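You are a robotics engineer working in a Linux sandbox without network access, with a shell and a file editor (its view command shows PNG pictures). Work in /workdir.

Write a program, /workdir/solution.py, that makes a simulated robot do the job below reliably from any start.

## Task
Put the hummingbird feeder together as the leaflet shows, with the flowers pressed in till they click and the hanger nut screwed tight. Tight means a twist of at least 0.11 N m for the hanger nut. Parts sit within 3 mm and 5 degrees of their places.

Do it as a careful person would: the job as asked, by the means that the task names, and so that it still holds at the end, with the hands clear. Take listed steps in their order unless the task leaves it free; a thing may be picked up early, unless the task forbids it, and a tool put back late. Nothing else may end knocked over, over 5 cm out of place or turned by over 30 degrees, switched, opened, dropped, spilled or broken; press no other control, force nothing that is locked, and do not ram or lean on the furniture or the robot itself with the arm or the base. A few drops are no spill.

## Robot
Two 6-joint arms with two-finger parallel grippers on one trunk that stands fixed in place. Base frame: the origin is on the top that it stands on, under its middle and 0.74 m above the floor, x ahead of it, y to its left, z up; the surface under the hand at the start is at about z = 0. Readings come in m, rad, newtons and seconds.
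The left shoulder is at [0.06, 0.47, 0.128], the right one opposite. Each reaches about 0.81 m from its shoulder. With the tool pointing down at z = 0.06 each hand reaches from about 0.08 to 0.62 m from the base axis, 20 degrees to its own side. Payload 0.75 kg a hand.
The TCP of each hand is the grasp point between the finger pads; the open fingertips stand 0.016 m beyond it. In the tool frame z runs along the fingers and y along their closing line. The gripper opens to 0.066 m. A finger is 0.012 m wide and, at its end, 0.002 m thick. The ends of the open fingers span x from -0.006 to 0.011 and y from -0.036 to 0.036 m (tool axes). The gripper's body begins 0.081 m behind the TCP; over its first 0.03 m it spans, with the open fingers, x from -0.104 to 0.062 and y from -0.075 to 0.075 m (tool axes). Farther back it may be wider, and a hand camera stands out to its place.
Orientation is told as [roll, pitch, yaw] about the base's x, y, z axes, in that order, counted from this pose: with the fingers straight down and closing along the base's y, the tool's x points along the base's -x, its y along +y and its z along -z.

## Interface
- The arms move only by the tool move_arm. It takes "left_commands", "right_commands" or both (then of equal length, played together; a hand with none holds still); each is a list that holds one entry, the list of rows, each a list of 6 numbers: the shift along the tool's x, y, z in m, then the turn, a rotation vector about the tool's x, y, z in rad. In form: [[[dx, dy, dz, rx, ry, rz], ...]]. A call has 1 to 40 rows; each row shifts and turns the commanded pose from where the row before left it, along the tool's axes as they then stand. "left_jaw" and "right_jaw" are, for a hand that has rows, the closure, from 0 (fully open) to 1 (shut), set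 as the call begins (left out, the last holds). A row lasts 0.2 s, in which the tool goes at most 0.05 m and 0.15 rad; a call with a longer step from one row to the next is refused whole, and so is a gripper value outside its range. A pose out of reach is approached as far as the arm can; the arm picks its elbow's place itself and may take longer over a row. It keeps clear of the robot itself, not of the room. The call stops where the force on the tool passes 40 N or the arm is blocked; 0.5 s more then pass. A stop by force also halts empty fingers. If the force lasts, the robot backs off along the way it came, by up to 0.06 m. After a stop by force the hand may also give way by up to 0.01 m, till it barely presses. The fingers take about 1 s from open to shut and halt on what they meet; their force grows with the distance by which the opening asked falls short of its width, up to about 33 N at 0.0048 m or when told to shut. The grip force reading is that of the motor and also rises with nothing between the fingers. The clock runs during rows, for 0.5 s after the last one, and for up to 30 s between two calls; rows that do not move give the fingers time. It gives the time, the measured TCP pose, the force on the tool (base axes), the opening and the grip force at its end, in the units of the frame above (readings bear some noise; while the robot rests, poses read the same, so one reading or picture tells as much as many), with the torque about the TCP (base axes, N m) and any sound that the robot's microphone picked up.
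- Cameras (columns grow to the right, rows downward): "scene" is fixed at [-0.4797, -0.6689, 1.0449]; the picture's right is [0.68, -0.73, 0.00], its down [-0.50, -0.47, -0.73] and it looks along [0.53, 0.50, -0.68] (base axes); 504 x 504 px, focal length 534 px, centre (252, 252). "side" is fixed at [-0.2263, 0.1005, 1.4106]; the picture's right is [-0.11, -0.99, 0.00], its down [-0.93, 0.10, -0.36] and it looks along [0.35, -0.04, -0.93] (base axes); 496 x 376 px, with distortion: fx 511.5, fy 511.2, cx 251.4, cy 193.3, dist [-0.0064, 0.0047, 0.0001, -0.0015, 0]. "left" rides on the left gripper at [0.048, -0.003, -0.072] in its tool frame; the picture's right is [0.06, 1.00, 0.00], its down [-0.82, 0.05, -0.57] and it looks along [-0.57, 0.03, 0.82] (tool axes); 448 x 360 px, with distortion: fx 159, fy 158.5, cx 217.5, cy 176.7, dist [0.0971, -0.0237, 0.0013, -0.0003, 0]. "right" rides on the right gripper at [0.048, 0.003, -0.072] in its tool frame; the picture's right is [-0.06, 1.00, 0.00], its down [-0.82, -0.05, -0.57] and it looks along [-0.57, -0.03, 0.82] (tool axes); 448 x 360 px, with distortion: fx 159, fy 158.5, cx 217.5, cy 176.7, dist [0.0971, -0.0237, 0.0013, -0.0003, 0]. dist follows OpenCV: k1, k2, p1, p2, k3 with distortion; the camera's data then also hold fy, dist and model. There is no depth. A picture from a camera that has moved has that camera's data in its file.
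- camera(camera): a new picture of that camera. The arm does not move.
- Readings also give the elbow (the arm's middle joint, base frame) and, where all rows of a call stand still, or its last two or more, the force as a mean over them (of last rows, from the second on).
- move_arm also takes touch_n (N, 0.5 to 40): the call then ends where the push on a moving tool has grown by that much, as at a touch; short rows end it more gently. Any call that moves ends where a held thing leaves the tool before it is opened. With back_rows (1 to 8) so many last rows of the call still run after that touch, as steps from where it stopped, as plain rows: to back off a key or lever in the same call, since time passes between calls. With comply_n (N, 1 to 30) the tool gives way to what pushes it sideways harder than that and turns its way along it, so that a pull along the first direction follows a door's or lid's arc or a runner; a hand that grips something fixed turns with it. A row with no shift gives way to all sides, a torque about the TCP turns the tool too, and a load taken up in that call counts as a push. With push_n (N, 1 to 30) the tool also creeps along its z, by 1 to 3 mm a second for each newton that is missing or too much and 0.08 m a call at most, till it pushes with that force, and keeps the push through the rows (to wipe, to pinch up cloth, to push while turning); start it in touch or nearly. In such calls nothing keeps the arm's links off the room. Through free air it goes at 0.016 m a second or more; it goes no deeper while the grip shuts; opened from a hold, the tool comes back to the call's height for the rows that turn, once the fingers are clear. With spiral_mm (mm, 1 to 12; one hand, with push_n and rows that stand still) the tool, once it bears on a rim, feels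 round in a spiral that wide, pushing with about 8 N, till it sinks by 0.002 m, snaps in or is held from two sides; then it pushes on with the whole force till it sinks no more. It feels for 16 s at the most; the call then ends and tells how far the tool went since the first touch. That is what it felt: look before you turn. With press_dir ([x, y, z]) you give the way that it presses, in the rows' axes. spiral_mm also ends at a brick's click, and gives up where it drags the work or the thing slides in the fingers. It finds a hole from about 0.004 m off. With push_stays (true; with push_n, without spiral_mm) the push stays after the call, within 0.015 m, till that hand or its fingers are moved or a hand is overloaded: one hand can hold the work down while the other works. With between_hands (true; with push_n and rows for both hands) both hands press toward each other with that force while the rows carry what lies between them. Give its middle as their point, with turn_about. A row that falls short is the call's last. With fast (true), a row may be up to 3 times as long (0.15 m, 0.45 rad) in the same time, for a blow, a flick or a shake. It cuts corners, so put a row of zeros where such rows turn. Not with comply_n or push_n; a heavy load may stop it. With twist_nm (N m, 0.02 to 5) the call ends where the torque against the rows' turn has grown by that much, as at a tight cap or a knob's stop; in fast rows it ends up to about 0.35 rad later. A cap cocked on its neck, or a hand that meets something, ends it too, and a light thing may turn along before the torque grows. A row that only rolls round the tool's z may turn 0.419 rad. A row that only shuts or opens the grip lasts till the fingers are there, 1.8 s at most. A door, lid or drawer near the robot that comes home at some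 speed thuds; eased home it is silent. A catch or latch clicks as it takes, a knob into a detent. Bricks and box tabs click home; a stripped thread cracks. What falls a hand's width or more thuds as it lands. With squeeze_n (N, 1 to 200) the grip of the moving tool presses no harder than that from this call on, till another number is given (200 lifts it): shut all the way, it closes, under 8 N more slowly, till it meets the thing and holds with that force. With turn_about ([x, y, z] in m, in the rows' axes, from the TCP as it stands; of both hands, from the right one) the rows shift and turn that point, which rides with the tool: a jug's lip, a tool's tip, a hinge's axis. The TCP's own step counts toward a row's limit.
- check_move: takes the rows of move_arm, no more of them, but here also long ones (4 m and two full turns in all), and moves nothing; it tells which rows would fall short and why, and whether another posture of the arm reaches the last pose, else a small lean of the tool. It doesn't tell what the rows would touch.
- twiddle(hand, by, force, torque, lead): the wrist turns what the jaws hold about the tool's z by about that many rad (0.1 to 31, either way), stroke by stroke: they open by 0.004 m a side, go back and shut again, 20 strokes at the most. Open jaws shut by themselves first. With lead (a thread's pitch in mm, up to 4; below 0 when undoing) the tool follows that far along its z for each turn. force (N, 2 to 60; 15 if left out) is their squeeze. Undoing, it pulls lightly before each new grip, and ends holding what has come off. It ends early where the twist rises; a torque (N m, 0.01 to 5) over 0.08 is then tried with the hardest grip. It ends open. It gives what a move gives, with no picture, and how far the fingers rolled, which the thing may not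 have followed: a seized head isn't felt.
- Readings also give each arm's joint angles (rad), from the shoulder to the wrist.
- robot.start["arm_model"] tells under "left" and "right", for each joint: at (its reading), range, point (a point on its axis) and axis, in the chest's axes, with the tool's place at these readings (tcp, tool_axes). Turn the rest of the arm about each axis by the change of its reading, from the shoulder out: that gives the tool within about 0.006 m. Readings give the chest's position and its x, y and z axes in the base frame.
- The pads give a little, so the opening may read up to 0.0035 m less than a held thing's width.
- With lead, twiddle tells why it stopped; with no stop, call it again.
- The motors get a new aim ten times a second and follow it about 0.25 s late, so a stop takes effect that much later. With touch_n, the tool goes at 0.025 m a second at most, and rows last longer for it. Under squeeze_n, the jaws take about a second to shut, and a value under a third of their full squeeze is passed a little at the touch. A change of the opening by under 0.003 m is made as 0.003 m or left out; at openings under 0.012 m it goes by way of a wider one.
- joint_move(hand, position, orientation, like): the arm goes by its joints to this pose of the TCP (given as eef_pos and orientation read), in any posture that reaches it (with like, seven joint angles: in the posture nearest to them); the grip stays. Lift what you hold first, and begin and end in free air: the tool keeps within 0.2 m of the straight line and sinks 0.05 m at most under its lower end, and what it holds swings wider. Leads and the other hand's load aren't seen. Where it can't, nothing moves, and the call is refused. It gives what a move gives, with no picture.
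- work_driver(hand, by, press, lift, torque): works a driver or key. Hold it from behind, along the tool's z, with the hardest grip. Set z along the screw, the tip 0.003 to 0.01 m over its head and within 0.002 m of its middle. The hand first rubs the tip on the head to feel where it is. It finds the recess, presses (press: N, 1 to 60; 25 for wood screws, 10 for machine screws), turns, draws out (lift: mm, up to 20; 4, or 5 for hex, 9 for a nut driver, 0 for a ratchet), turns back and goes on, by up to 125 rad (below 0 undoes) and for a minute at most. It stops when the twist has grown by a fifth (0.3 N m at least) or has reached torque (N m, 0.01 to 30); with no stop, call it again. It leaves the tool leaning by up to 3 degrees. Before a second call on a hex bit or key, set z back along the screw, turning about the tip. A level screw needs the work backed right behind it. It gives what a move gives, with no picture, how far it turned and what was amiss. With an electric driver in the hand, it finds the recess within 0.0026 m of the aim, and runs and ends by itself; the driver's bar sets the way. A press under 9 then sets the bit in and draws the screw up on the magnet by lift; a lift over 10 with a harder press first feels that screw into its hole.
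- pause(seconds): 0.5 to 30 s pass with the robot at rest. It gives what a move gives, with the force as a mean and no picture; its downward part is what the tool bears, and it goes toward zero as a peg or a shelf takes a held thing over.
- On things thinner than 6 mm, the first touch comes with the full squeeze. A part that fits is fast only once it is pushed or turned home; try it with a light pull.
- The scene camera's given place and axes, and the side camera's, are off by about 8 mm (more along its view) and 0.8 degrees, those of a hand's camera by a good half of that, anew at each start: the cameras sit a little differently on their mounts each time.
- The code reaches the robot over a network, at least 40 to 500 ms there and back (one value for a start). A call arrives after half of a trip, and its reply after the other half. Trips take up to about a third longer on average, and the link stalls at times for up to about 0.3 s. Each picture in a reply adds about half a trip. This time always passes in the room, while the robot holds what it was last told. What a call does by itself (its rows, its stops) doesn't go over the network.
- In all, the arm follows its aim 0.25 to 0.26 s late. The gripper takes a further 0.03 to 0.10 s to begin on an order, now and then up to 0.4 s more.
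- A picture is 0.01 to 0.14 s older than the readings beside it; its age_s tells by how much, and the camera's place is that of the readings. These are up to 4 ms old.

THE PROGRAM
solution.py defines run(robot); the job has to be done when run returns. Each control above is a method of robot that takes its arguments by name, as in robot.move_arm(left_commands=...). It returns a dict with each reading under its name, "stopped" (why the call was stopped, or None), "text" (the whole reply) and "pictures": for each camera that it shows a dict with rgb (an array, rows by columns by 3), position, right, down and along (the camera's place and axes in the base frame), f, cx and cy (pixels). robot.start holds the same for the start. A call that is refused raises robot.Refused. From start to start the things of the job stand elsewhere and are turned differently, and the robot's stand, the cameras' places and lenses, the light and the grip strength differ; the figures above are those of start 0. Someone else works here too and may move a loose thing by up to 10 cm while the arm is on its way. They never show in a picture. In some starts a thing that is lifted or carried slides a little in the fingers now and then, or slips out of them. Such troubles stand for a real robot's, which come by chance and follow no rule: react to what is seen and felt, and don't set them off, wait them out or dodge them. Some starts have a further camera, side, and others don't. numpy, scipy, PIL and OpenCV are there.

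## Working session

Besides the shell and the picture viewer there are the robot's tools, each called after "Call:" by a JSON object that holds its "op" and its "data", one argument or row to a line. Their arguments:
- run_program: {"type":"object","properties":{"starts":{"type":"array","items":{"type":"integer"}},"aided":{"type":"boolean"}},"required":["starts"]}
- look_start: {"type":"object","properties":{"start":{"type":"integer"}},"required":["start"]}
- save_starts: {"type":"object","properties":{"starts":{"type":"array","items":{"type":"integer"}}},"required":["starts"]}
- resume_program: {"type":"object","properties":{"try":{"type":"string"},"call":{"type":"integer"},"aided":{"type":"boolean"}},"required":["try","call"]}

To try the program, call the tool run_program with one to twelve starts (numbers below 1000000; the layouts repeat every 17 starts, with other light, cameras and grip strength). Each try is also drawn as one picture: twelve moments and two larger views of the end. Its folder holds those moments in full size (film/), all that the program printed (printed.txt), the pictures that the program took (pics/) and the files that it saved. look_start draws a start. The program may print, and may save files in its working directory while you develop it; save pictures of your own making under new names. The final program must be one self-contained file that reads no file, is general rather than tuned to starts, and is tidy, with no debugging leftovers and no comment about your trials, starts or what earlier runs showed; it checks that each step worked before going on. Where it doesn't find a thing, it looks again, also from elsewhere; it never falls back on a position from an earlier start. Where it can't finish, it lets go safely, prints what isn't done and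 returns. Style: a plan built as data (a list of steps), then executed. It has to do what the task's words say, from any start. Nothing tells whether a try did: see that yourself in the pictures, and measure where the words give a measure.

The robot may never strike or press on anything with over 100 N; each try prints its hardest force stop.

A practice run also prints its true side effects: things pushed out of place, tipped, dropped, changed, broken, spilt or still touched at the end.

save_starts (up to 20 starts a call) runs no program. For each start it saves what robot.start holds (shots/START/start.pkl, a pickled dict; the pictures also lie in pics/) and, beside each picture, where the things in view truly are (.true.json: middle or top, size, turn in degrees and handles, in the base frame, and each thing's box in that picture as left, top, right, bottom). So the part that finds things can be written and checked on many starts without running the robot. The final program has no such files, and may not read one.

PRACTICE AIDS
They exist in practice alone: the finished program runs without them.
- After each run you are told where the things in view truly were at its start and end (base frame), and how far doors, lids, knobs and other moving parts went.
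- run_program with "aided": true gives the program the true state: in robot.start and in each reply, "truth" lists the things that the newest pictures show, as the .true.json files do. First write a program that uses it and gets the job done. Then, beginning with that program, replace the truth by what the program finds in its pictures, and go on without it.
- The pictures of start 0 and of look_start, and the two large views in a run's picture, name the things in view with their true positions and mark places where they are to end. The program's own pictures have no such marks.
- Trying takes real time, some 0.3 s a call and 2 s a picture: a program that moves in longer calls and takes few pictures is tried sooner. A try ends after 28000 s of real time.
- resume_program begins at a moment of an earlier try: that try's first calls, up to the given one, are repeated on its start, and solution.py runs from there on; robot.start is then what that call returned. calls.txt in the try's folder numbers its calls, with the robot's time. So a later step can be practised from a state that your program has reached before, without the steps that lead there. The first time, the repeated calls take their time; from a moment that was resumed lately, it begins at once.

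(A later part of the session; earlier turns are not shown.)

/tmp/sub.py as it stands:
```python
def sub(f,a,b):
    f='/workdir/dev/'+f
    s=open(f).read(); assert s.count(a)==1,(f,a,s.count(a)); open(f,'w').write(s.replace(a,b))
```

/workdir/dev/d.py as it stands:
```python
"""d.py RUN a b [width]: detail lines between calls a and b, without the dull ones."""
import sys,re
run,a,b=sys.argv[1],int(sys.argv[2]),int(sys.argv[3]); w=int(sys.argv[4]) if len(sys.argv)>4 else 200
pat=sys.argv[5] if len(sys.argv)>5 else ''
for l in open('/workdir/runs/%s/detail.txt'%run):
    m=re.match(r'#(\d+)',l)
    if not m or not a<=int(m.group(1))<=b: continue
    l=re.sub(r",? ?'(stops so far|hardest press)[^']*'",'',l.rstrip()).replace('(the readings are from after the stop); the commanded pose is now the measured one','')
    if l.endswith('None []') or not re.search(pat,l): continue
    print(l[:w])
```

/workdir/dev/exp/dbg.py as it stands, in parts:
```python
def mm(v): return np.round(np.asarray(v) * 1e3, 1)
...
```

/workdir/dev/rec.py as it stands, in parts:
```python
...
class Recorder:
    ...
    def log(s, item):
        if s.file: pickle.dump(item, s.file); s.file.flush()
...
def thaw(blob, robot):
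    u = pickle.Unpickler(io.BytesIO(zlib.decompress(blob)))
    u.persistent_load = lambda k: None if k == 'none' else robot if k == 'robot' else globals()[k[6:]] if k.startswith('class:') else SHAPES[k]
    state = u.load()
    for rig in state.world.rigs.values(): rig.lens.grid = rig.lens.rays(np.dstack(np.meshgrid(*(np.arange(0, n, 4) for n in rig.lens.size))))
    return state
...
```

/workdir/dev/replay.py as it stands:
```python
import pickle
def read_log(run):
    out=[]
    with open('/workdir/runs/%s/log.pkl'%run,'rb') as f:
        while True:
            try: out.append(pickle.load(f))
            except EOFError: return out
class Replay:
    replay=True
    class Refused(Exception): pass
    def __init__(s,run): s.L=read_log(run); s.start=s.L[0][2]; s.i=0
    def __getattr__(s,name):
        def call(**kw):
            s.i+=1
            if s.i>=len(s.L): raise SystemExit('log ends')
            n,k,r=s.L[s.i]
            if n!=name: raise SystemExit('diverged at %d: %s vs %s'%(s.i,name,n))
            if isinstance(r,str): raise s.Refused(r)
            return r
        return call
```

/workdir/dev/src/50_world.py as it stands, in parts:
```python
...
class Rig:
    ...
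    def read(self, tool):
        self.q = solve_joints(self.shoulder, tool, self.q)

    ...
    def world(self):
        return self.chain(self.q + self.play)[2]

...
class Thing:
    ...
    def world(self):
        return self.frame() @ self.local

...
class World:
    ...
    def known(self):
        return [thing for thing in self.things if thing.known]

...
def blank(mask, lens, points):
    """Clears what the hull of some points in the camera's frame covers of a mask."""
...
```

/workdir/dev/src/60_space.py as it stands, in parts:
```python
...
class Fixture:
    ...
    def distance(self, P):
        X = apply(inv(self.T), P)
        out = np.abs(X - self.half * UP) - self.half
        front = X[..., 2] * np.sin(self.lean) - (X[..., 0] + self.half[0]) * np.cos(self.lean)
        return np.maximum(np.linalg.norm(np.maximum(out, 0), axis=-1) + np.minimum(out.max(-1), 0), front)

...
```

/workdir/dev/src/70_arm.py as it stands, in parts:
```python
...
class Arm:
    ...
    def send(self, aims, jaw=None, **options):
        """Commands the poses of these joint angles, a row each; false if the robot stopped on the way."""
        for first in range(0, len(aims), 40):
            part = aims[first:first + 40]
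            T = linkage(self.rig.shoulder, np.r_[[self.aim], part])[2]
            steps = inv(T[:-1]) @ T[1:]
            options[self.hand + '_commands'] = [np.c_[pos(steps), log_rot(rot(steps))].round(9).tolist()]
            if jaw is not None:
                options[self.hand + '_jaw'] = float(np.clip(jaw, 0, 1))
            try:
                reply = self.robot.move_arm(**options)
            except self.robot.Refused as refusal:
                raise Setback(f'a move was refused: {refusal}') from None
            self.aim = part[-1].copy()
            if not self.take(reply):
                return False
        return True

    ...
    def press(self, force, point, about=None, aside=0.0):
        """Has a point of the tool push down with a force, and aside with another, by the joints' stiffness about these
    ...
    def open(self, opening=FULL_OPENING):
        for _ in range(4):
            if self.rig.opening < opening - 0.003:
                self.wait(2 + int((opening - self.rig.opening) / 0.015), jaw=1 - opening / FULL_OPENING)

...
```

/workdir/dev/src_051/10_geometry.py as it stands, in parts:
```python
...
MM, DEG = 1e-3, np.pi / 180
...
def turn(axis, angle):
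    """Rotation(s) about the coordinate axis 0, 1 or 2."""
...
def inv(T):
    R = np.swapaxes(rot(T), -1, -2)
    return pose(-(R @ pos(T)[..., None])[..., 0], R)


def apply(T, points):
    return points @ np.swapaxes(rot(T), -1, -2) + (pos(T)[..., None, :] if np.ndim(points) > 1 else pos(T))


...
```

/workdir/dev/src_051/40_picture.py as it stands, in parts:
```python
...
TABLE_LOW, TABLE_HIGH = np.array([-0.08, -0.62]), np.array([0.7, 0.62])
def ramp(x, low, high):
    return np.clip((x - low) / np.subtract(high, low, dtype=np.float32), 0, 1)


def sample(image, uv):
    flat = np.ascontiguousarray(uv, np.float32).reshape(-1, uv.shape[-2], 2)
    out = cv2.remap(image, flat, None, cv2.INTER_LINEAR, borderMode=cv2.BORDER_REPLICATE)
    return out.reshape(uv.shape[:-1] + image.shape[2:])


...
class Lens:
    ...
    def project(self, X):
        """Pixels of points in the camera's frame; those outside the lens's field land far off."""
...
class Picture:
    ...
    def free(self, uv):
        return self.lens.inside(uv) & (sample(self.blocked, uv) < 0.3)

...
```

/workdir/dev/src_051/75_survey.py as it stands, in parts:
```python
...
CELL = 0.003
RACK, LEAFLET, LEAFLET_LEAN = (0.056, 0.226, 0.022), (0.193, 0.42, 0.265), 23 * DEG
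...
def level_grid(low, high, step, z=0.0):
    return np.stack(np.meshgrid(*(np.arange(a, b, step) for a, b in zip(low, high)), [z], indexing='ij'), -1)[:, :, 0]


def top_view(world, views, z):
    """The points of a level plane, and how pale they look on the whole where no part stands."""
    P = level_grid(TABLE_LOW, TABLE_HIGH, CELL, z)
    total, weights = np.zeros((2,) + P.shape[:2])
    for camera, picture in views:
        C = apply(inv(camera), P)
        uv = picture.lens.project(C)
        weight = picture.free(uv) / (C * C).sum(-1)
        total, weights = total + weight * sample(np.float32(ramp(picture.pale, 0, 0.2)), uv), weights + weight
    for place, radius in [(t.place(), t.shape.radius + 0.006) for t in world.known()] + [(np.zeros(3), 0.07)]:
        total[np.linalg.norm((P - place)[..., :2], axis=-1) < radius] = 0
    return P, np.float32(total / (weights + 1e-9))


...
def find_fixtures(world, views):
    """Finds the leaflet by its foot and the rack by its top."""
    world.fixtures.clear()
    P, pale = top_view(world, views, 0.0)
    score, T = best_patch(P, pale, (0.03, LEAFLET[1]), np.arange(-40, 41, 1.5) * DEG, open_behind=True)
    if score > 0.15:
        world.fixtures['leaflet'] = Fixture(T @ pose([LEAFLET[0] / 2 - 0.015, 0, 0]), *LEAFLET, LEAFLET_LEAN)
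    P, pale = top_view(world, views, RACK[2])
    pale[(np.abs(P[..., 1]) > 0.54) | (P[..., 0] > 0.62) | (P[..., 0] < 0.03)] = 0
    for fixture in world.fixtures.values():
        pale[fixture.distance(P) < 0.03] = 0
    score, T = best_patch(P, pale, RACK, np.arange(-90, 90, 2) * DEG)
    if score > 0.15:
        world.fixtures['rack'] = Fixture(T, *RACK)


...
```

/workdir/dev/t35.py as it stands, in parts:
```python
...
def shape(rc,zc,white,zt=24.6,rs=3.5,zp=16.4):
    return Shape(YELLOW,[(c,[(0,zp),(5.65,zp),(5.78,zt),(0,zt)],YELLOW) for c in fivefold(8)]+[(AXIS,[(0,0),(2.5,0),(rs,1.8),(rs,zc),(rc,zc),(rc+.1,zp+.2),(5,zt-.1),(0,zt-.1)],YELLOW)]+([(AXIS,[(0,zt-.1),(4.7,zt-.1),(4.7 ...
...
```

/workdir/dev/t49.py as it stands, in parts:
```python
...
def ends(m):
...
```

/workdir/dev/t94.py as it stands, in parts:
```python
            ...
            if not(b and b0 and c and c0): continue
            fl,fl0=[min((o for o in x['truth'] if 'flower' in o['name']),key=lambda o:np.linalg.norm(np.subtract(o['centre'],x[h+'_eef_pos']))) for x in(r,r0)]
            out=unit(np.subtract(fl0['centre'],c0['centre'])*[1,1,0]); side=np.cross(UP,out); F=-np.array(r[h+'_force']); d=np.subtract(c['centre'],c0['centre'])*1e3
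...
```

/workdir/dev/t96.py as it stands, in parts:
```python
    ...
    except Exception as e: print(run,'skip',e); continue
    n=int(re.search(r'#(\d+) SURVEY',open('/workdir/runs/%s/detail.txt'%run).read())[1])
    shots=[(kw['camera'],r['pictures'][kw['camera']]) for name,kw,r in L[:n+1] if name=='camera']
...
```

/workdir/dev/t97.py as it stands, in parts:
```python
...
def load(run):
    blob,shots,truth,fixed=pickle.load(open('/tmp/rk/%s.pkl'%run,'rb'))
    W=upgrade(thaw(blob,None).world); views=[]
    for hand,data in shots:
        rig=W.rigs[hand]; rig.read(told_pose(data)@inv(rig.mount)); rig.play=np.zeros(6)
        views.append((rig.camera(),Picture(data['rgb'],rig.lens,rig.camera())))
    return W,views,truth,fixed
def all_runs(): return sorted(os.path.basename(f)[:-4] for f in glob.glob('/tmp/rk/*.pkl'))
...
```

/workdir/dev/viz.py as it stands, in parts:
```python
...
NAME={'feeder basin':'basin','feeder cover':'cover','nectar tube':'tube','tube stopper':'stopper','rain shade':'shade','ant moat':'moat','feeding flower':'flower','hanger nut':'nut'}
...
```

View /tmp/a.png

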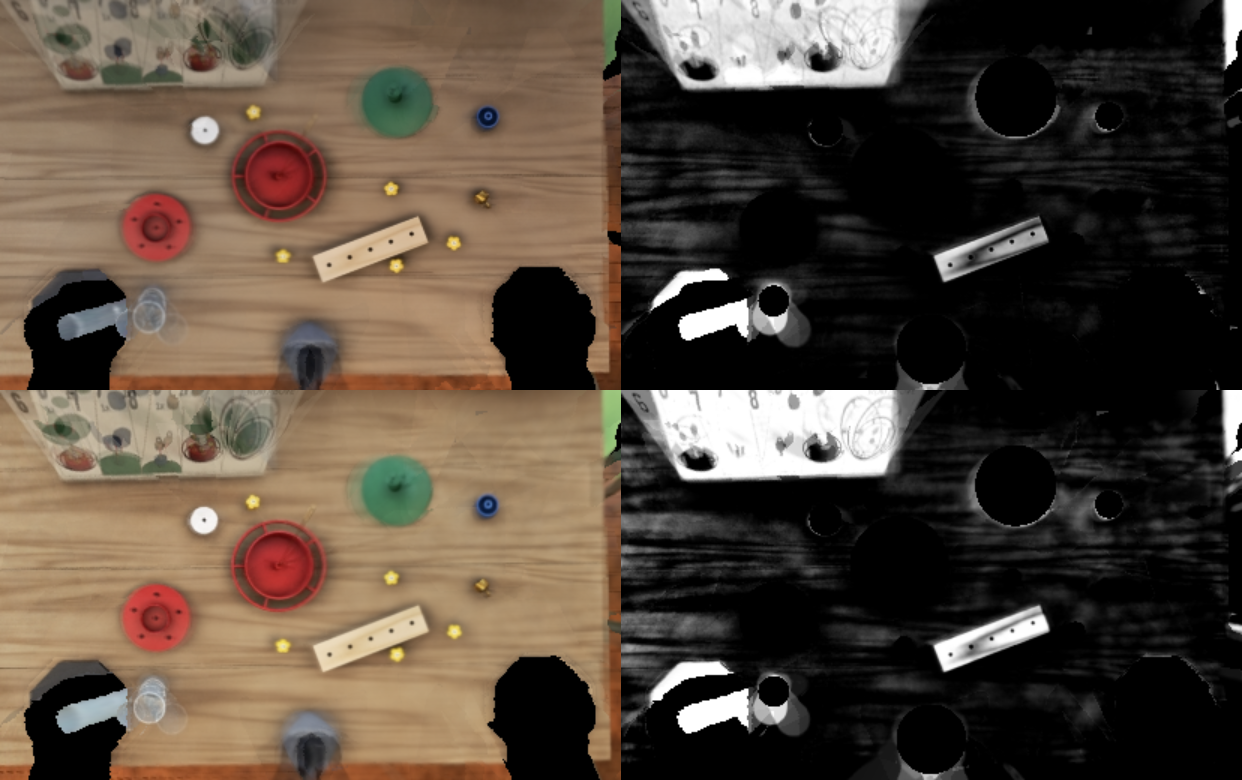

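View /tmp/b.png

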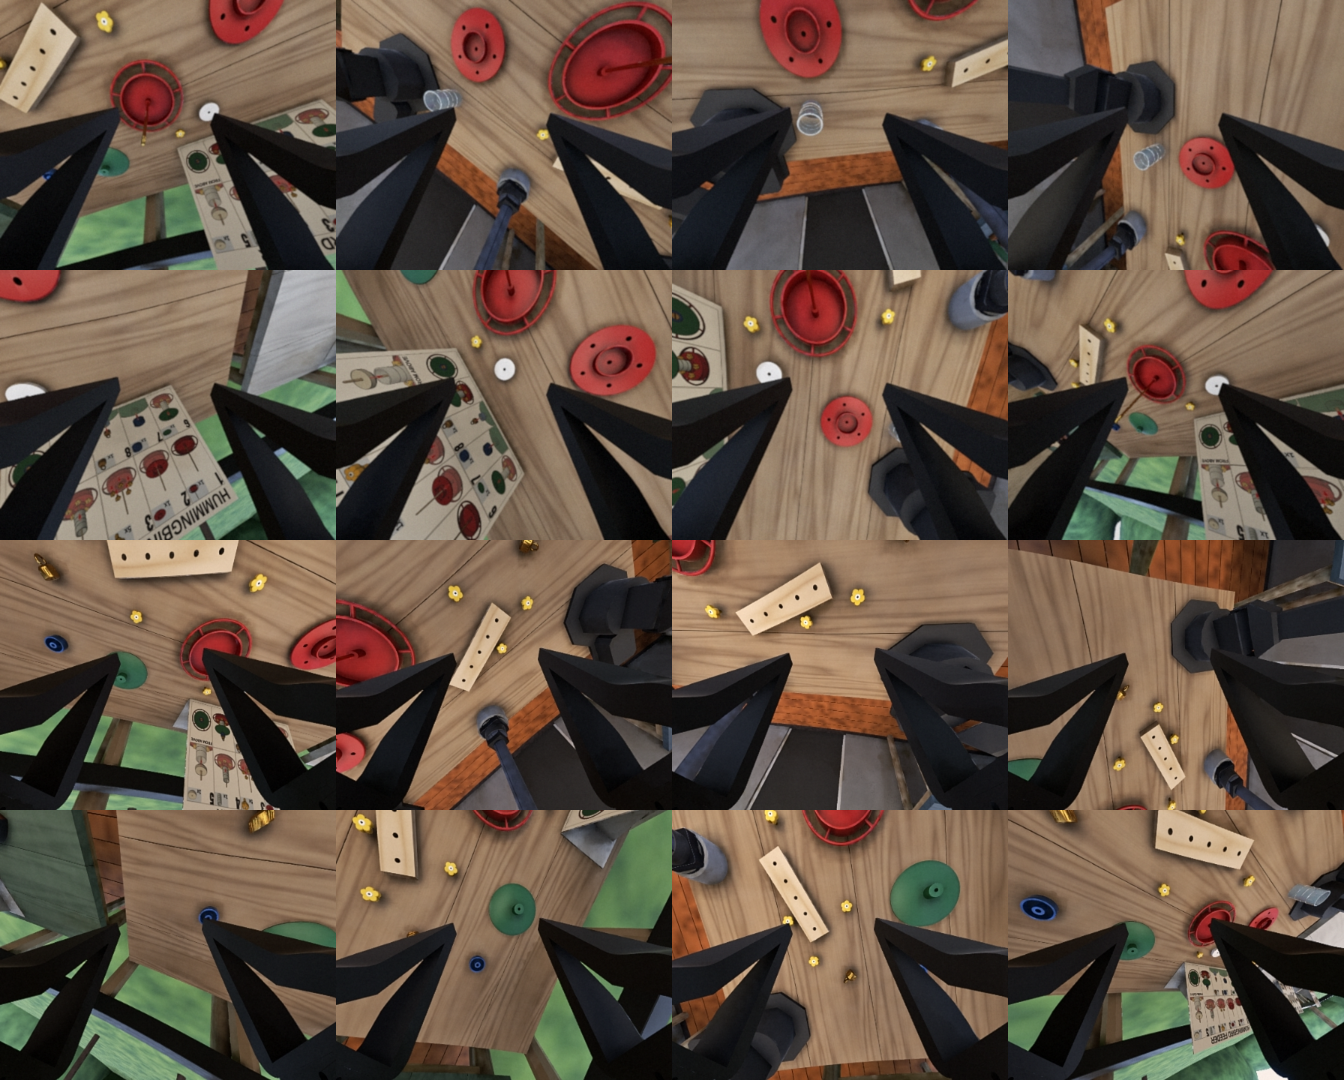

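```bash
cd /workdir/dev; cat > t98.py <<'EOF'
from t97 import *
def tv(world,views,z,cue,hide):
    P=level_grid(TABLE_LOW,TABLE_HIGH,CELL,z); total,weights=np.zeros((2,)+P.shape[:2])
    for camera,picture in views:
        C=apply(inv(camera),P); uv=picture.lens.project(C); im=np.float32(cue(picture))
        if hide:
            for t in world.known(): blank(im,picture.lens,apply(inv(camera)@t.world(),t.shape.hull[t.shape.hull[:,2]<0.1]))
        weight=picture.free(uv)/(C*C).sum(-1); total,weights=total+weight*sample(im,uv),weights+weight
    for place,radius in [(t.place(),t.shape.radius+0.006) for t in world.known()]+[(np.zeros(3),0.07)]+[(r.shoulder,0.11) for r in world.rigs.values()]:
        total[np.linalg.norm((P-place)[...,:2],axis=-1)<radius]=0
    return P,np.float32(total/(weights+1e-9))
def scores(P,pale):
    offsets=level_grid([-0.132]*2,[0.1335]*2,CELL); best=np.full(pale.shape,-9.0,np.float32)
    for yaw in np.arange(-90,90,4)*DEG:
        X=offsets@turn(2,yaw); beyond=np.abs(X[...,:2])-np.array(RACK[:2])/2; out=beyond.max(-1)
        inside,ring=out<0,(out>0.004)&(out<0.022); sides,ends=ring&(beyond[...,1]<0),ring&(beyond[...,0]<0)
        best=np.maximum(best,cv2.filter2D(pale,-1,np.float32(inside/inside.sum()-0.75*sides/sides.sum()-0.25*ends/ends.sum()),borderType=cv2.BORDER_CONSTANT))
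    return best
V={'old':None,'bases':(lambda p:ramp(p.pale,0,.2),0),'hide':(lambda p:ramp(p.pale,0,.2),1),
   'pale*light':(lambda p:ramp(p.pale,0,.2)*ramp(p.light,-.1,.3),0),'light':(lambda p:ramp(p.light,0.05,.5),0),
   'sum':(lambda p:(ramp(p.pale,0,.2)*ramp(p.light,-.4,0)+ramp(p.light,0.05,.5))/2,0),
   'sumhide':(lambda p:(ramp(p.pale,0,.2)*ramp(p.light,-.4,0)+ramp(p.light,0.05,.5))/2,1)}
R={k:[] for k in V}; RUNS=all_runs()
for run in RUNS:
    W,views,truth,fixed=load(run); c=np.array(truth['flower rack']['centre'])
    for k,v in V.items():
        P,pale=top_view(W,views,RACK[2]) if v is None else tv(W,views,RACK[2],*v)
        pale[(np.abs(P[...,1])>0.54)|(P[...,0]>0.62)|(P[...,0]<0.03)]=0
        if 'leaflet' in W.fixtures: pale[W.fixtures['leaflet'].distance(P)<0.03]=0
        S=scores(P,pale); d=np.linalg.norm((P-c)[...,:2],axis=-1)
        R[k].append((S[d<.025].max(),S[d>.15].max(),d.flat[S.argmax()]))
for k,v in R.items():
    v=np.array(v); m=v[:,0]/v[:,1]; o=np.argsort(m)[:3]
    print('%-11s true min %.2f med %.2f | false max %.2f med %.2f | ratio min'%(k,v[:,0].min(),np.median(v[:,0]),v[:,1].max(),np.median(v[:,1])),m[o].round(2),[RUNS[i] for i in o],'err',(np.quantile(v[:,2],[.5,.9,1])*1e3).round())
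print('leaflet',[ (r) for r in RUNS if 'leaflet' not in thaw(pickle.load(open('/tmp/rk/%s.pkl'%r,'rb'))[0],None).world.fixtures])
EOF
time python3 t98.py
```

```text
Still running in the background as job /tmp/bash_jobs.1000/31b3fa7b6d76 (pid 12504).
```

```bash
cat /tmp/bash_jobs.1000/31b3fa7b6d76/stdout /tmp/bash_jobs.1000/31b3fa7b6d76/stderr
```

```text
old         true min 0.34 med 0.71 | false max 0.62 med 0.34 | ratio min [0.8  1.11 1.22] ['054_start195', '050_start150', '039_start73'] err [  5.   9. 533.]
bases       true min 0.34 med 0.71 | false max 0.49 med 0.21 | ratio min [1.5  1.52 2.02] ['042_start96', '045_start96', '045_start106'] err [ 5.  9. 18.]
hide        true min 0.34 med 0.71 | false max 0.49 med 0.20 | ratio min [1.5  1.52 2.01] ['042_start96', '045_start96', '045_start106'] err [ 5.  9. 18.]
pale*light  true min 0.35 med 0.72 | false max 0.47 med 0.19 | ratio min [1.56 1.58 3.12] ['042_start96', '045_start96', '054_start195'] err [ 5.  9. 18.]
light       true min 0.42 med 0.72 | false max 0.45 med 0.19 | ratio min [1.3  1.37 2.14] ['042_start96', '045_start96', '054_start205'] err [ 4. 10. 18.]
sum         true min 0.54 med 0.72 | false max 0.40 med 0.19 | ratio min [1.67 1.72 2.82] ['042_start96', '045_start96', '049_start135'] err [ 4.  9. 18.]
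sumhide     true min 0.54 med 0.72 | false max 0.40 med 0.19 | ratio min [1.67 1.72 2.82] ['042_start96', '045_start96', '049_start135'] err [ 4.  9. 18.]
leaflet []

real	12m0.750s
user	11m58.284s
sys	0m13.955s
```

```bash
cd /workdir/dev; python3 t97.py 042_start96 049_start135; cat > t99.py <<'EOF'
from sn import *
for f in sorted(glob.glob('/workdir/runs/0[4-9]*/log.pkl')):
    run=f.split('/')[3]
    L=[x for x in read_log(run) if not isinstance(x[2],str)]
    for nm in ('flower rack','leaflet'):
        C=np.array([o['centre'] for x in L for o in x[2].get('truth') or [] if o['name']==nm])
        if len(C) and np.ptp(C,axis=0).max()>0.002: print(run,nm,np.ptp(C,axis=0),flush=True)
print('done')
EOF
timeout 500 python3 t99.py
```

```text
053_start182 leaflet [0.004 0.002 0.   ]
054_start195 flower rack [0.06  0.102 0.   ]
done
```

View /tmp/a.png

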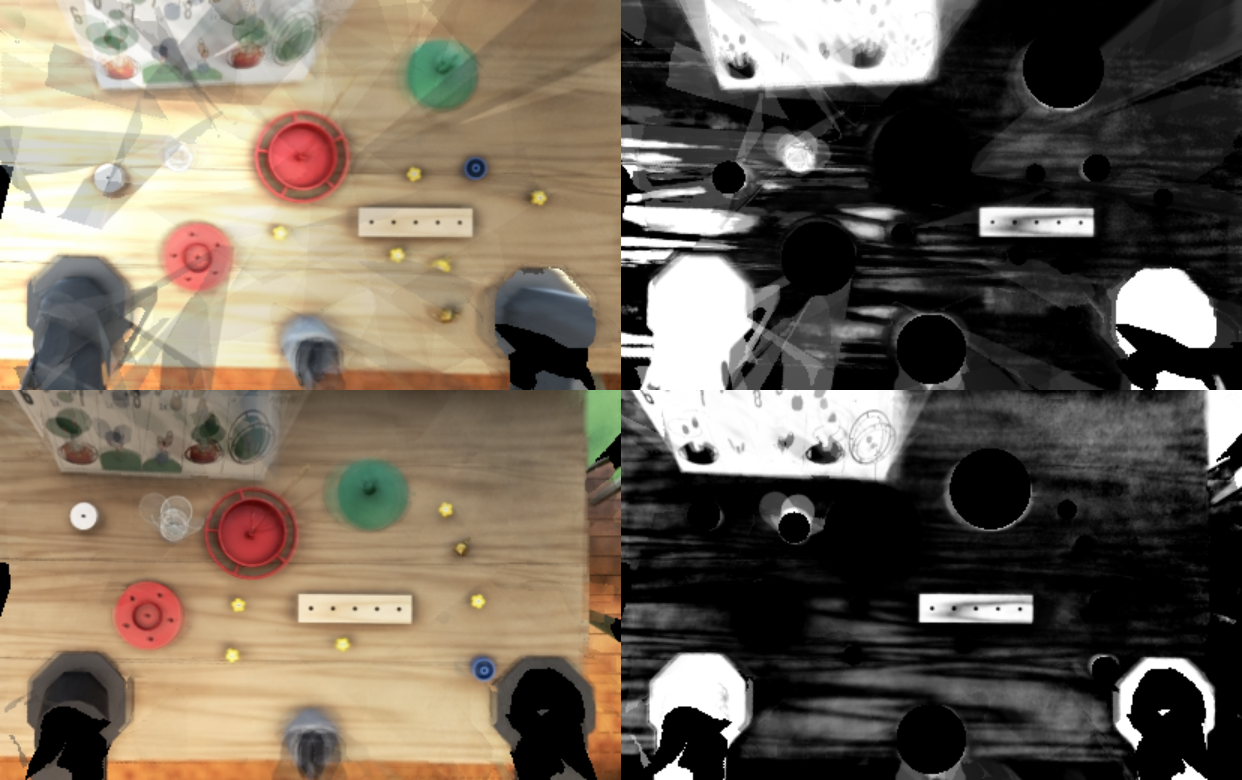

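```bash
cd /workdir/dev; python3 - <<'EOF'
from sub import sub
sub('src/75_survey.py', '''def top_view(world, views, z):
    """The points of a level plane, and how pale they look on the whole where no part stands."""
''', '''def paper(picture):
    return ramp(picture.pale, 0, 0.2)


def pale_wood(picture):
    return (paper(picture) * ramp(picture.light, -0.4, 0) + ramp(picture.light, 0.05, 0.5)) / 2


def top_view(world, views, z, likeness):
    """The points of a level plane, and how like some stuff they look where neither a part nor the robot stands."""
''')
sub('src/75_survey.py', '''sample(np.float32(ramp(picture.pale, 0, 0.2)), uv), weights + weight
    for place, radius in [(t.place(), t.shape.radius + 0.006) for t in world.known()] + [(np.zeros(3), 0.07)]:
''', '''sample(np.float32(likeness(picture)), uv), weights + weight
    posts = [(np.zeros(3), 0.07)] + [(rig.shoulder, 0.11) for rig in world.rigs.values()]
    for place, radius in [(thing.place(), thing.shape.radius + 0.006) for thing in world.known()] + posts:
''')
sub('src/75_survey.py', 'top_view(world, views, 0.0)', 'top_view(world, views, 0.0, paper)')
sub('src/75_survey.py', 'top_view(world, views, RACK[2])', 'top_view(world, views, RACK[2], pale_wood)')
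EOF
cat > t100.py <<'EOF'
from sn import *
import re
N=0
for f in sorted(glob.glob('/workdir/runs/0[3-9]*/log.pkl')):
    run=f.split('/')[3]; N+=1
    D=open('/workdir/runs/%s/detail.txt'%run).read()
    if 'left the tool' not in D and 'slipped' not in D: continue
    L=[x for x in read_log(run) if not isinstance(x[2],str)]
    rack=next((o for x in L for o in x[2].get('truth') or [] if o['name']=='flower rack'),None)
    for n,(name,kw,r) in enumerate(L):
        if 'left the tool' in (r.get('stopped') or ''):
            h=[k for k in kw if k.endswith('commands')][0][:-9]; p=np.array(r[h+'_eef_pos'])
            held=re.findall(r'#(\d+) look %s .* (\w+)@%s'%(h,h),D); held=[k for m,k in held if int(m)<=n]
            kind=held[-1] if held else '?'
            c=[o for x in L[n:n+25] for o in x[2].get('truth') or [] if NAME.get(o['name'])==kind]
            o=min(c[len(c)//3:],key=lambda o:np.linalg.norm(np.subtract(o['centre'],p)[:2])) if c else None
            rows=np.shape(kw[h+'_commands'])[1]
            print(run,n,kind,r['stopped'][11:17],'of',rows,'at',mm(p).round(),'->',o and (mm(o['centre']).round().tolist(),o['tilt']),'rack',rack and mm(rack['centre'])[:2],'OK' if 'screw the hanger nut tight True' in D else 'FAIL',flush=True)
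print(N,'runs')
EOF
timeout 550 python3 t100.py
```

```text
031_start41 66 cover row 8  of 8 at [405. 302. 190.] -> ([419.0, 327.0, 56.0], 0) rack [ 202. -173.] OK
032_start49 861 nut row 1  of 1 at [356. 138. 196.] -> ([340.0, 129.0, 200.0], 0) rack [260. -85.] FAIL
032_start49 924 nut row 1  of 1 at [338. 130. 197.] -> ([352.0, 131.0, 200.0], 0) rack [260. -85.] FAIL
032_start49 950 nut row 1  of 1 at [354. 134. 197.] -> ([366.0, 132.0, 200.0], 0) rack [260. -85.] FAIL
032_start49 975 nut row 1  of 1 at [368. 132. 199.] -> ([380.0, 118.0, 200.0], 0) rack [260. -85.] FAIL
032_start49 1003 nut row 1  of 1 at [378. 117. 197.] -> ([395.0, 106.0, 200.0], 0) rack [260. -85.] FAIL
032_start49 1026 nut row 1  of 1 at [395. 106. 202.] -> ([409.0, 110.0, 200.0], 0) rack [260. -85.] FAIL
032_start53 605 stopper row 7  of 7 at [183. -49.  55.] -> ([287.0, 54.0, 118.0], 0) rack [ 210. -235.] OK
032_start55 841 nut row 1  of 1 at [326.  71. 195.] -> ([315.0, 67.0, 201.0], 0) rack [ 287. -223.] FAIL
032_start55 866 nut row 1  of 1 at [302.  70. 199.] -> ([312.0, 66.0, 200.0], 0) rack [ 287. -223.] FAIL
032_start55 999 nut row 1  of 1 at [329. 140. 196.] -> ([310.0, 132.0, 200.0], 0) rack [ 287. -223.] FAIL
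032_start59 860 nut row 1  of 1 at [364.  76. 199.] -> ([367.0, 81.0, 200.0], 0) rack [ 207. -122.] FAIL
032_start59 881 nut row 1  of 1 at [342.  75. 199.] -> ([367.0, 81.0, 200.0], 0) rack [ 207. -122.] FAIL
032_start59 916 nut row 1  of 1 at [369.  80. 199.] -> ([365.0, 77.0, 200.0], 0) rack [ 207. -122.] FAIL
032_start59 1022 nut row 1  of 1 at [368.  77. 200.] -> ([375.0, 73.0, 201.0], 0) rack [ 207. -122.] FAIL
032_start59 1044 nut row 1  of 1 at [364.  61. 203.] -> ([384.0, 73.0, 200.0], 0) rack [ 207. -122.] FAIL
032_start59 1066 nut row 1  of 1 at [376.  62. 202.] -> ([396.0, 77.0, 200.0], 0) rack [ 207. -122.] FAIL
032_start60 855 nut row 1  of 1 at [378. 139. 202.] -> ([379.0, 140.0, 203.0], 2) rack [ 227. -123.] FAIL
032_start60 874 nut row 1  of 1 at [357. 126. 204.] -> ([372.0, 138.0, 200.0], 0) rack [ 227. -123.] FAIL
032_start60 919 nut row 1  of 1 at [361. 132. 203.] -> ([373.0, 145.0, 200.0], 0) rack [ 227. -123.] FAIL
032_start60 943 nut row 1  of 1 at [367. 146. 202.] -> ([386.0, 146.0, 200.0], 0) rack [ 227. -123.] FAIL
032_start60 1064 nut row 1  of 1 at [389. 150. 202.] -> ([376.0, 148.0, 200.0], 0) rack [ 227. -123.] FAIL
036_start61 63 ? row 7  of 7 at [236. 292.  73.] -> None rack [ 260. -185.] OK
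036_start62 483 shade row 7  of 7 at [384.   7. 229.] -> ([375.0, 18.0, 140.0], 0) rack [ 253. -206.] OK
036_start71 762 nut row 1  of 1 at [ 398. -143.  200.] -> ([398.0, -127.0, 200.0], 0) rack [ 260. -285.] FAIL
036_start71 784 nut row 1  of 1 at [ 406. -135.  200.] -> ([400.0, -112.0, 200.0], 0) rack [ 260. -285.] FAIL
036_start71 808 nut row 1  of 1 at [ 410. -120.  198.] -> ([393.0, -107.0, 201.0], 0) rack [ 260. -285.] FAIL
036_start71 834 nut row 1  of 1 at [ 396. -115.  198.] -> ([388.0, -95.0, 200.0], 0) rack [ 260. -285.] FAIL
036_start71 857 nut row 1  of 1 at [ 395. -102.  198.] -> ([378.0, -84.0, 200.0], 0) rack [ 260. -285.] FAIL
036_start71 880 nut row 1  of 1 at [386. -92. 199.] -> ([371.0, -76.0, 200.0], 0) rack [ 260. -285.] FAIL
039_start61 547 moat row 6  of 7 at [  92. -281.   61.] -> ([338.0, 63.0, 171.0], 0) rack [ 260. -185.] OK
039_start62 355 tube row 8  of 22 at [418. 188. 184.] -> ([258.0, 162.0, 163.0], 90) rack [ 253. -206.] OK
039_start62 390 flower row 7  of 7 at [181.  87.  80.] -> ([328.0, 32.0, 33.0], 0) rack [ 253. -206.] OK
039_start62 648 nut row 5  of 7 at [365. -94.  69.] -> ([358.0, -103.0, 14.0], 90) rack [ 253. -206.] OK
039_start74 603 nut row 4  of 4 at [252. -25. 222.] -> ([252.0, -30.0, 206.0], 1) rack [ 160. -235.] OK
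039_start77 425 shade row 6  of 18 at [ 458. -110.  104.] -> ([493.0, -128.0, 21.0], 0) rack [ 227. -123.] OK
042_start100 526 moat row 7  of 7 at [ 109. -157.   72.] -> ([343.0, 128.0, 171.0], 0) rack [260. -85.] OK
045_start102 708 nut row 5  of 5 at [334.  63. 224.] -> ([341.0, 55.0, 206.0], 0) rack [ 260. -185.] OK
045_start104 69 cover row 7  of 7 at [290. 255. 182.] -> ([286.0, 249.0, 55.0], 1) rack [ 210. -235.] OK
045_start108 488 nut row 7  of 7 at [ 385. -200.   67.] -> ([411.0, -200.0, 19.0], 0) rack [ 160. -235.] OK
045_start96 541 nut row 6  of 18 at [ 114. -183.   74.] -> ([183.0, -264.0, 61.0], 89) rack [ 253. -206.] OKTraceback (most recent call last):
  File "/workdir/dev/t100.py", line 6, in <module>
    D=open('/workdir/runs/%s/detail.txt'%run).read()
      ~~~~^^^^^^^^^^^^^^^^^^^^^^^^^^^^^^^^^^^
FileNotFoundError: [Errno 2] No such file or directory: '/workdir/runs/046_start0/detail.txt'
```

```bash
cd /workdir/dev; python3 - <<'EOF'
import re
s=open('t100.py').read()
s=s.replace("'/workdir/runs/0[3-9]*/log.pkl')):","'/workdir/runs/0[3-9]*/detail.txt')):\n    if int(f.split('/')[3][:3])<46: continue")
s=s.replace("c=[o for x in L[n:n+25]","c=[o for x in L[n:n+9]")
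open('t100.py','w').write(s)
EOF
timeout 550 python3 t100.py
```

```text
047_start114 571 stopper row 7  of 7 at [249.   1.  62.] -> ([398.0, 128.0, 118.0], 0) rack [ 260. -185.] OK
047_start122 243 flower row 7  of 7 at [396. -70. 214.] -> ([419.0, -108.0, 33.0], 0) rack [ 260. -285.] FAIL
047_start122 906 flower row 25 of 39 at [211. -66.  65.] -> ([234.0, -52.0, 9.0], 60) rack [ 260. -285.] FAIL
048_start129 380 basin row 7  of 7 at [474. 346. 117.] -> ([350.0, 33.0, 97.0], 0) rack [ 260. -185.] OK
049_start137 293 flower row 7  of 7 at [ 399. -106.  210.] -> ([407.0, -148.0, 33.0], 0) rack [ 248. -341.] OK
049_start137 590 nut row 6  of 7 at [ 205. -133.   60.] -> ([197.0, -125.0, 19.0], 0) rack [ 248. -341.] OK
050_start149 547 nut row 6  of 35 at [235. 107.  79.] -> ([217.0, 61.0, 14.0], 90) rack [ 210. -235.] OK
053_start177 68 ? row 7  of 7 at [436. 392.  65.] -> None rack [ 202. -173.] OK
053_start187 67 cover row 5  of 10 at [321. 244. 117.] -> ([367.0, 248.0, 14.0], 0) rack [ 260. -185.] OK
053_start190 342 tube row 7  of 25 at [385. 236. 145.] -> ([450.0, 283.0, 25.0], 90) rack [ 260. -285.] OK
053_start190 569 nut row 7  of 7 at [162.  -6.  60.] -> ([161.0, 7.0, 19.0], 0) rack [ 260. -285.] OK
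72 runs
```

```bash
cd /workdir/dev; python3 t94.py 54 >/dev/null; python3 - <<'EOF'
import pickle,numpy as np
rows=pickle.load(open('/tmp/press.pkl','rb'))
print('run n F snap btilt ctilt fl0 fl | d_out d_side Fout Fside Fz dt_out dt_side dt_z')
for r in rows:
    if not r[3] or r[2]>7: print(r[:8],np.round(r[8:],1))
EOF
for r in 182 197 199; do grep -n "press\|SETBACK\|PECK f" ../runs/054_start$r/detail.txt | grep -v "press 0\|press 12 \|press 24 \|press 4 \|press 3 " | cut -c1-170 | head -70 | awk '{print}' > /tmp/x_$r.txt; done; cat /tmp/x_197.txt
```

```text
run n F snap btilt ctilt fl0 fl | d_out d_side Fout Fside Fz dt_out dt_side dt_z
('054_start195', 495, 7, False, 0, 0, 4, 5) [ 0.   0.  -1.4  3.2 14.5 -0.4  0.7 -0.2]
('054_start195', 496, 10, False, 1, 1, 5, 6) [ 0.   0.   0.8  4.3 21.2 -0.4  0.6  0.1]
('054_start196', 133, 7, False, 0, 0, 2, 1) [ 0.   0.  -3.2 -1.7 12.  -0.2  0.  -0.5]
('054_start196', 134, 10, False, 0, 0, 1, 2) [ 0.   0.  -2.6  2.6 17.1 -0.5  0.2 -0.2]
('054_start197', 365, 7, False, 0, 0, 8, 8) [-2.3  1.6 -4.3  2.2 10.1 -1.9  1.3 -0.1]
('054_start197', 366, 10, False, 0, 0, 8, 8) [ 0.   0.  -2.9  3.1 15.5 -0.2 -0.   0.1]
('054_start199', 374, 7, False, 0, 0, 1, 1) [ 0.   0.  -3.2  1.4  9.7 -0.   0.8 -0.5]
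('054_start199', 375, 10, True, 0, 0, 1, 1) [-0.9  0.4  0.4  4.2 14.6  0.4  0.2 -0.5]
('054_start203', 324, 7, False, 0, 0, 2, 2) [-0.3 -1.  -3.1  0.6  7.4 -0.8 -2.5 -0.2]
('054_start203', 325, 10, False, 0, 0, 2, 1) [ 0.   0.   0.7 -3.1 12.6 -0.3 -1.  -0.3]
19:#129   PECK flower aim [ 0.  0. 12.] got [ 0.3 -1.3  5.5] True F [0.0, -0.7, 1.6]
21:#135   press 7 True [309.6  20.9  20.3] F [-4.2, -2.6, 9.3]
25:#140 STEP press in flower 1 of 5 True t 249.2 real 62 cpu 6
31:#166   PECK flower aim [ 0.  0. 12.] got [-1.4  0.4  2.5] True F [-0.6, 0.8, 1.7]
33:#169   press 7 True [371.7  86.5  20.1] F [2.1, 2.4, 12.9]
37:#174 STEP press in flower 2 of 5 True t 298.5 real 56 cpu 5
44:#205   PECK flower aim [ 0.  0. 12.] got [ 0.6 -0.2  5.7] True F [-2.1, -2.4, 1.2]
46:#210   press 7 True [359.2  -2.2  20.2] F [3.7, 0.7, 9.8]
50:#215 STEP press in flower 3 of 5 True t 368.1 real 72 cpu 5
62:#259   PECK flower aim [ 0.  0. 12.] got [ 0.1 -0.3  4.8] True F [-0.1, -0.3, 1.7]
67:#269 STEP press in flower 4 of 5 True t 460.9 real 113 cpu 6
79:#313   PECK flower aim [ 0.  0. 12.] got [-0.5 -1.   9.1] False F [1.3, 2.3, 5.5]
80:#320   PECK flower aim [0.5 0.5 9.5] got [1.3 1.9 8.7] False F [-2.4, -10.0, 5.0]
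81:#326   PECK flower aim [-0.5  0.5  9.5] got [0.6 2.1 8.9] False F [0.1, 3.1, 10.0]
83:#337   PECK flower aim [-1.   0.5  9.6] got [-1.5  1.8  9.3] False F [-1.8, -1.9, 4.5]
84:#346   PECK flower aim [-0.5 -0.5  9.6] got [0.2 0.2 9. ] False F [1.0, 4.8, 10.6]
85:#350   PECK flower aim [-1.5 -0.5  9.6] got [-1.2 -1.1  9.1] False F [-1.4, -2.6, 5.0]
87:#359   PECK flower aim [ 2.  -1.  10.4] got [ 2.6 -2.5  3. ] True F [-1.8, -6.8, 0.5]
88:#365   press 7 True [305.6  49.1  18.1] F [-3.8, 3.0, 10.1]
89:#366   press 10 True [305.3  49.1  18. ] F [-2.2, 3.6, 15.5]
98:#384 STEP press in flower 5 of 5 True t 623.6 real 202 cpu 10
```

```bash
cd /workdir/dev; python3 d.py 054_start197 285 386 230; echo; python3 d.py 054_start196 120 165 230; echo; python3 d.py 054_start203 312 350 230
```

```text
#290 look left w16.6 ba0.68 co0.80 sh1.00 tu0.90 fl0.79 fl0.83 fl0.79 fl0.80 MISS
#290 PUT basin@table p[350.7  41.7  -0. ] tilt 0.0 az 47 spin -28.3 sup 0.68/0.64 TRUE [353, 37, 97] foot 0.0 tilt 0
#290 MOVED FEEDER [0. 0. 0.] 105 basin@table p[350.7  41.7  -0. ] tilt 0.0 az 47 spin -28.3 sup 0.68/0.64 TRUE [353, 37, 97] foot 0.0 tilt 0
#294 look right w47.4 mo0.88 fl1.00 MISS
#294 APPROACH flower@table p[ 206.1 -412.     0. ] tilt 0.3 az 55 spin 27.3 sup 1.00/1.00 TRUE [201, -414, 13] foot 0.0 tilt 0 right pitch 30 final True q [ 0.1  -0.08  2.33  0.17  1.37  0.16]
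#300 look right w24.4 mo0.91 fl0.97 MISS  flower@right p[-8.1  0.5 30.4] tilt 1.7 az 178 spin -4.3 sup 0.97/0.76 TRUE [203, -414, 59] foot 0.046 tilt 1
#305 look right w24.4 ba0.94 co0.70 fl0.96 fl0.90 fl0.77 fl0.88 fl0.86 MISS  flower@right p[-3.8  0.  34.9] tilt 11.6 az 167 spin -0.2 sup 0.88/0.81 TRUE [316, 73, 65] foot 0.052 tilt 1
#309 look right w24.4 ba0.93 co0.78 fl0.86 fl0.89 fl0.92 MISS  flower@right p[-4.   0.2 34.6] tilt 1.7 az 43 spin -0.6 sup 0.89/0.78 TRUE [305, 44, 55] foot 0.04 tilt 11
#313   PECK flower aim [ 0.  0. 12.] got [-0.5 -1.   9.1] False F [1.3, 2.3, 5.5]
#320   PECK flower aim [0.5 0.5 9.5] got [1.3 1.9 8.7] False F [-2.4, -10.0, 5.0]
#326   PECK flower aim [-0.5  0.5  9.5] got [0.6 2.1 8.9] False F [0.1, 3.1, 10.0]
#329 look right w24.4 ba0.92 co0.64 fl0.89 fl0.94 fl0.90 MISS  flower@right p[-4.1  0.5 34.4] tilt 0.4 az 67 spin -0.7 sup 0.94/0.79 TRUE [304, 48, 51] foot 0.036 tilt 10
#337   PECK flower aim [-1.   0.5  9.6] got [-1.5  1.8  9.3] False F [-1.8, -1.9, 4.5]
#346   PECK flower aim [-0.5 -0.5  9.6] got [0.2 0.2 9. ] False F [1.0, 4.8, 10.6]
#350   PECK flower aim [-1.5 -0.5  9.6] got [-1.2 -1.1  9.1] False F [-1.4, -2.6, 5.0]
#353 look right w24.4 ba0.94 co0.61 fl0.90 fl0.91 fl0.97 MISS  flower@right p[-4.2  0.7 34.5] tilt 0.6 az 55 spin -0.8 sup 0.91/0.80 TRUE [303, 45, 52] foot 0.037 tilt 10
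#359   PECK flower aim [ 2.  -1.  10.4] got [ 2.6 -2.5  3. ] True F [-1.8, -6.8, 0.5]
#365   press 7 True [305.6  49.1  18.1] F [-3.8, 3.0, 10.1]
#366   press 10 True [305.3  49.1  18. ] F [-2.2, 3.6, 15.5]
#367   press 0 True [305.5  48.6  19.8] F [-2.6, -5.9, -0.3]
#371 look right w37.4 ba0.89 co0.53 fl0.85 fl0.90 fl0.91 MISS
#371 LEFT flower@cover p[-38.3 -28.1   1.9] tilt 0.5 az -31 spin -35.9 sup 0.90/1.00 TRUE [307, 44, 34] foot 0.021 tilt 0
#374 look right w47.4 ba0.95 co0.77 fl0.87 fl1.00 fl0.90 MISS
#374 APPROACH flower@cover p[-38.2 -28.    1.8] tilt 0.6 az -35 spin -35.6 sup 1.00/1.00 TRUE [307, 44, 34] foot 0.021 tilt 0 right pitch 18 final True q [ 1.26  0.79  0.82 -0.29  1.49 -1.73]
#380   t=619.2 move_arm None ['heard: snap']
#381   press 0 True [303.4  49.7  47.1] F [0.3, -0.2, -0.9]
#384 look right w0.0 ba0.87 co0.69 fl0.94 fl0.85 fl0.92 fl0.94 fl0.80 MISS
#384 STEP press in flower 5 of 5 True t 623.6 real 202 cpu 10

#121 look left w25.4 ba0.95 co0.95 fl0.94 MISS  flower@left p[-7.   0.4 27.3] tilt 0.7 az -14 spin 15.7 sup 0.94/0.82 TRUE [391, 176, 56] foot 0.043 tilt 2
#129   PECK flower aim [ 0.  0. 12.] got [ 0.4 -0.1  5.2] True F [-0.8, 1.0, 1.9]
#133   press 7 True [388.9 182.6  21.5] F [-0.6, 3.6, 12.0]
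#134   press 10 True [389.1 182.6  21.3] F [3.3, 1.6, 17.1]
#135   press 0 True [389.2 182.7  21.9] F [-2.8, 2.4, 3.1]
#139 look left w37.4 ba0.83 co0.82 fl0.93 MISS
#139 LEFT flower@cover p[13.5 46.5  2.6] tilt 0.9 az 162 spin 24.0 sup 0.93/1.00 TRUE [389, 179, 34] foot 0.021 tilt 0
#145 look left w47.3 ba0.76 mo0.96 fl0.91 MISS
#145 APPROACH flower@table p[432.8 -23.2   0. ] tilt 0.2 az -18 spin 30.4 sup 0.91/1.00 TRUE [434, -28, 13] foot 0.0 tilt 0 left pitch 30 final True q [-1.    0.59  1.33  0.24  0.77  2.56]
#152 look left w25.6 ba0.72 sh0.87 mo0.86 fl0.92 MISS  flower@left p[-7.3  0.5 28.5] tilt 2.7 az -29 spin 7.8 sup 0.92/0.78 TRUE [433, -26, 51] foot 0.038 tilt 2
#156 look left w25.6 ba0.87 co0.92 fl0.90 fl0.93 fl0.95 MISS  flower@left p[-6.9  0.4 28.9] tilt 0.6 az 27 spin 8.2 sup 0.90/0.77 TRUE [323, 130, 68] foot 0.055 tilt 2
#159 look left w25.6 ba0.94 co0.91 mo0.97 fl0.85 fl0.87 fl0.94 MISS  flower@left p[-7.3  0.5 30. ] tilt 0.5 az 69 spin 8.6 sup 0.85/0.88 TRUE [338, 104, 62] foot 0.049 tilt 2

#317   PECK flower aim [ 0.  0. 12.] got [-0.1  0.5  3.9] True F [-1.2, -0.4, 1.4]
#324   press 7 True [425.8  80.9  20.7] F [0.2, -3.1, 7.4]
#325   press 10 True [424.9  80.8  20.4] F [2.9, 1.4, 12.6]
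#326   press 0 True [424.9  80.   20.9] F [-0.3, -0.8, -0.5]
#330 look right w37.4 ba0.91 co0.78 fl0.84 fl0.97 fl0.97 fl0.85 fl0.93 MISS
#330 LEFT flower@cover p[-38.5 -27.5   1.6] tilt 0.6 az 163 spin -35.9 sup 0.93/1.00 TRUE [423, 77, 34] foot 0.021 tilt 0
#333 look right w47.6 ba0.86 co0.80 sh1.00 fl0.84 fl0.92 fl0.98 fl0.89 fl0.88 MISS
#333 APPROACH flower@cover p[-38.2 -27.4   1.3] tilt 0.8 az -179 spin -35.8 sup 0.88/1.00 TRUE [423, 77, 34] foot 0.021 tilt 0 right pitch 36 final True q [0.8  0.71 1.08 0.59 0.92 2.13]
#339   t=535.3 move_arm None ['heard: snap']
#340   press 0 True [425.3  80.9  47.5] F [0.9, 0.4, 0.5]
#343 look right w0.0 ba0.86 co0.79 fl0.90 fl0.95 fl0.98 fl0.92 fl0.96 MISS
#343 STEP press in flower 5 of 5 True t 539.6 real 150 cpu 8
#347 look left w65.5 ba0.73 co0.66 st0.79 tu0.91 fl0.90 fl0.88 fl0.69 MISS
#347 APPROACH tube@table p[416.7 281.8   0.1] tilt 0.0 az 96 spin 24.4 sup 0.91/1.00 TRUE [417, 279, 43] foot 0.0 tilt 0 left pitch 42 final True q [-0.08  0.06  2.12 -0.9   0.94 -1.36]
```

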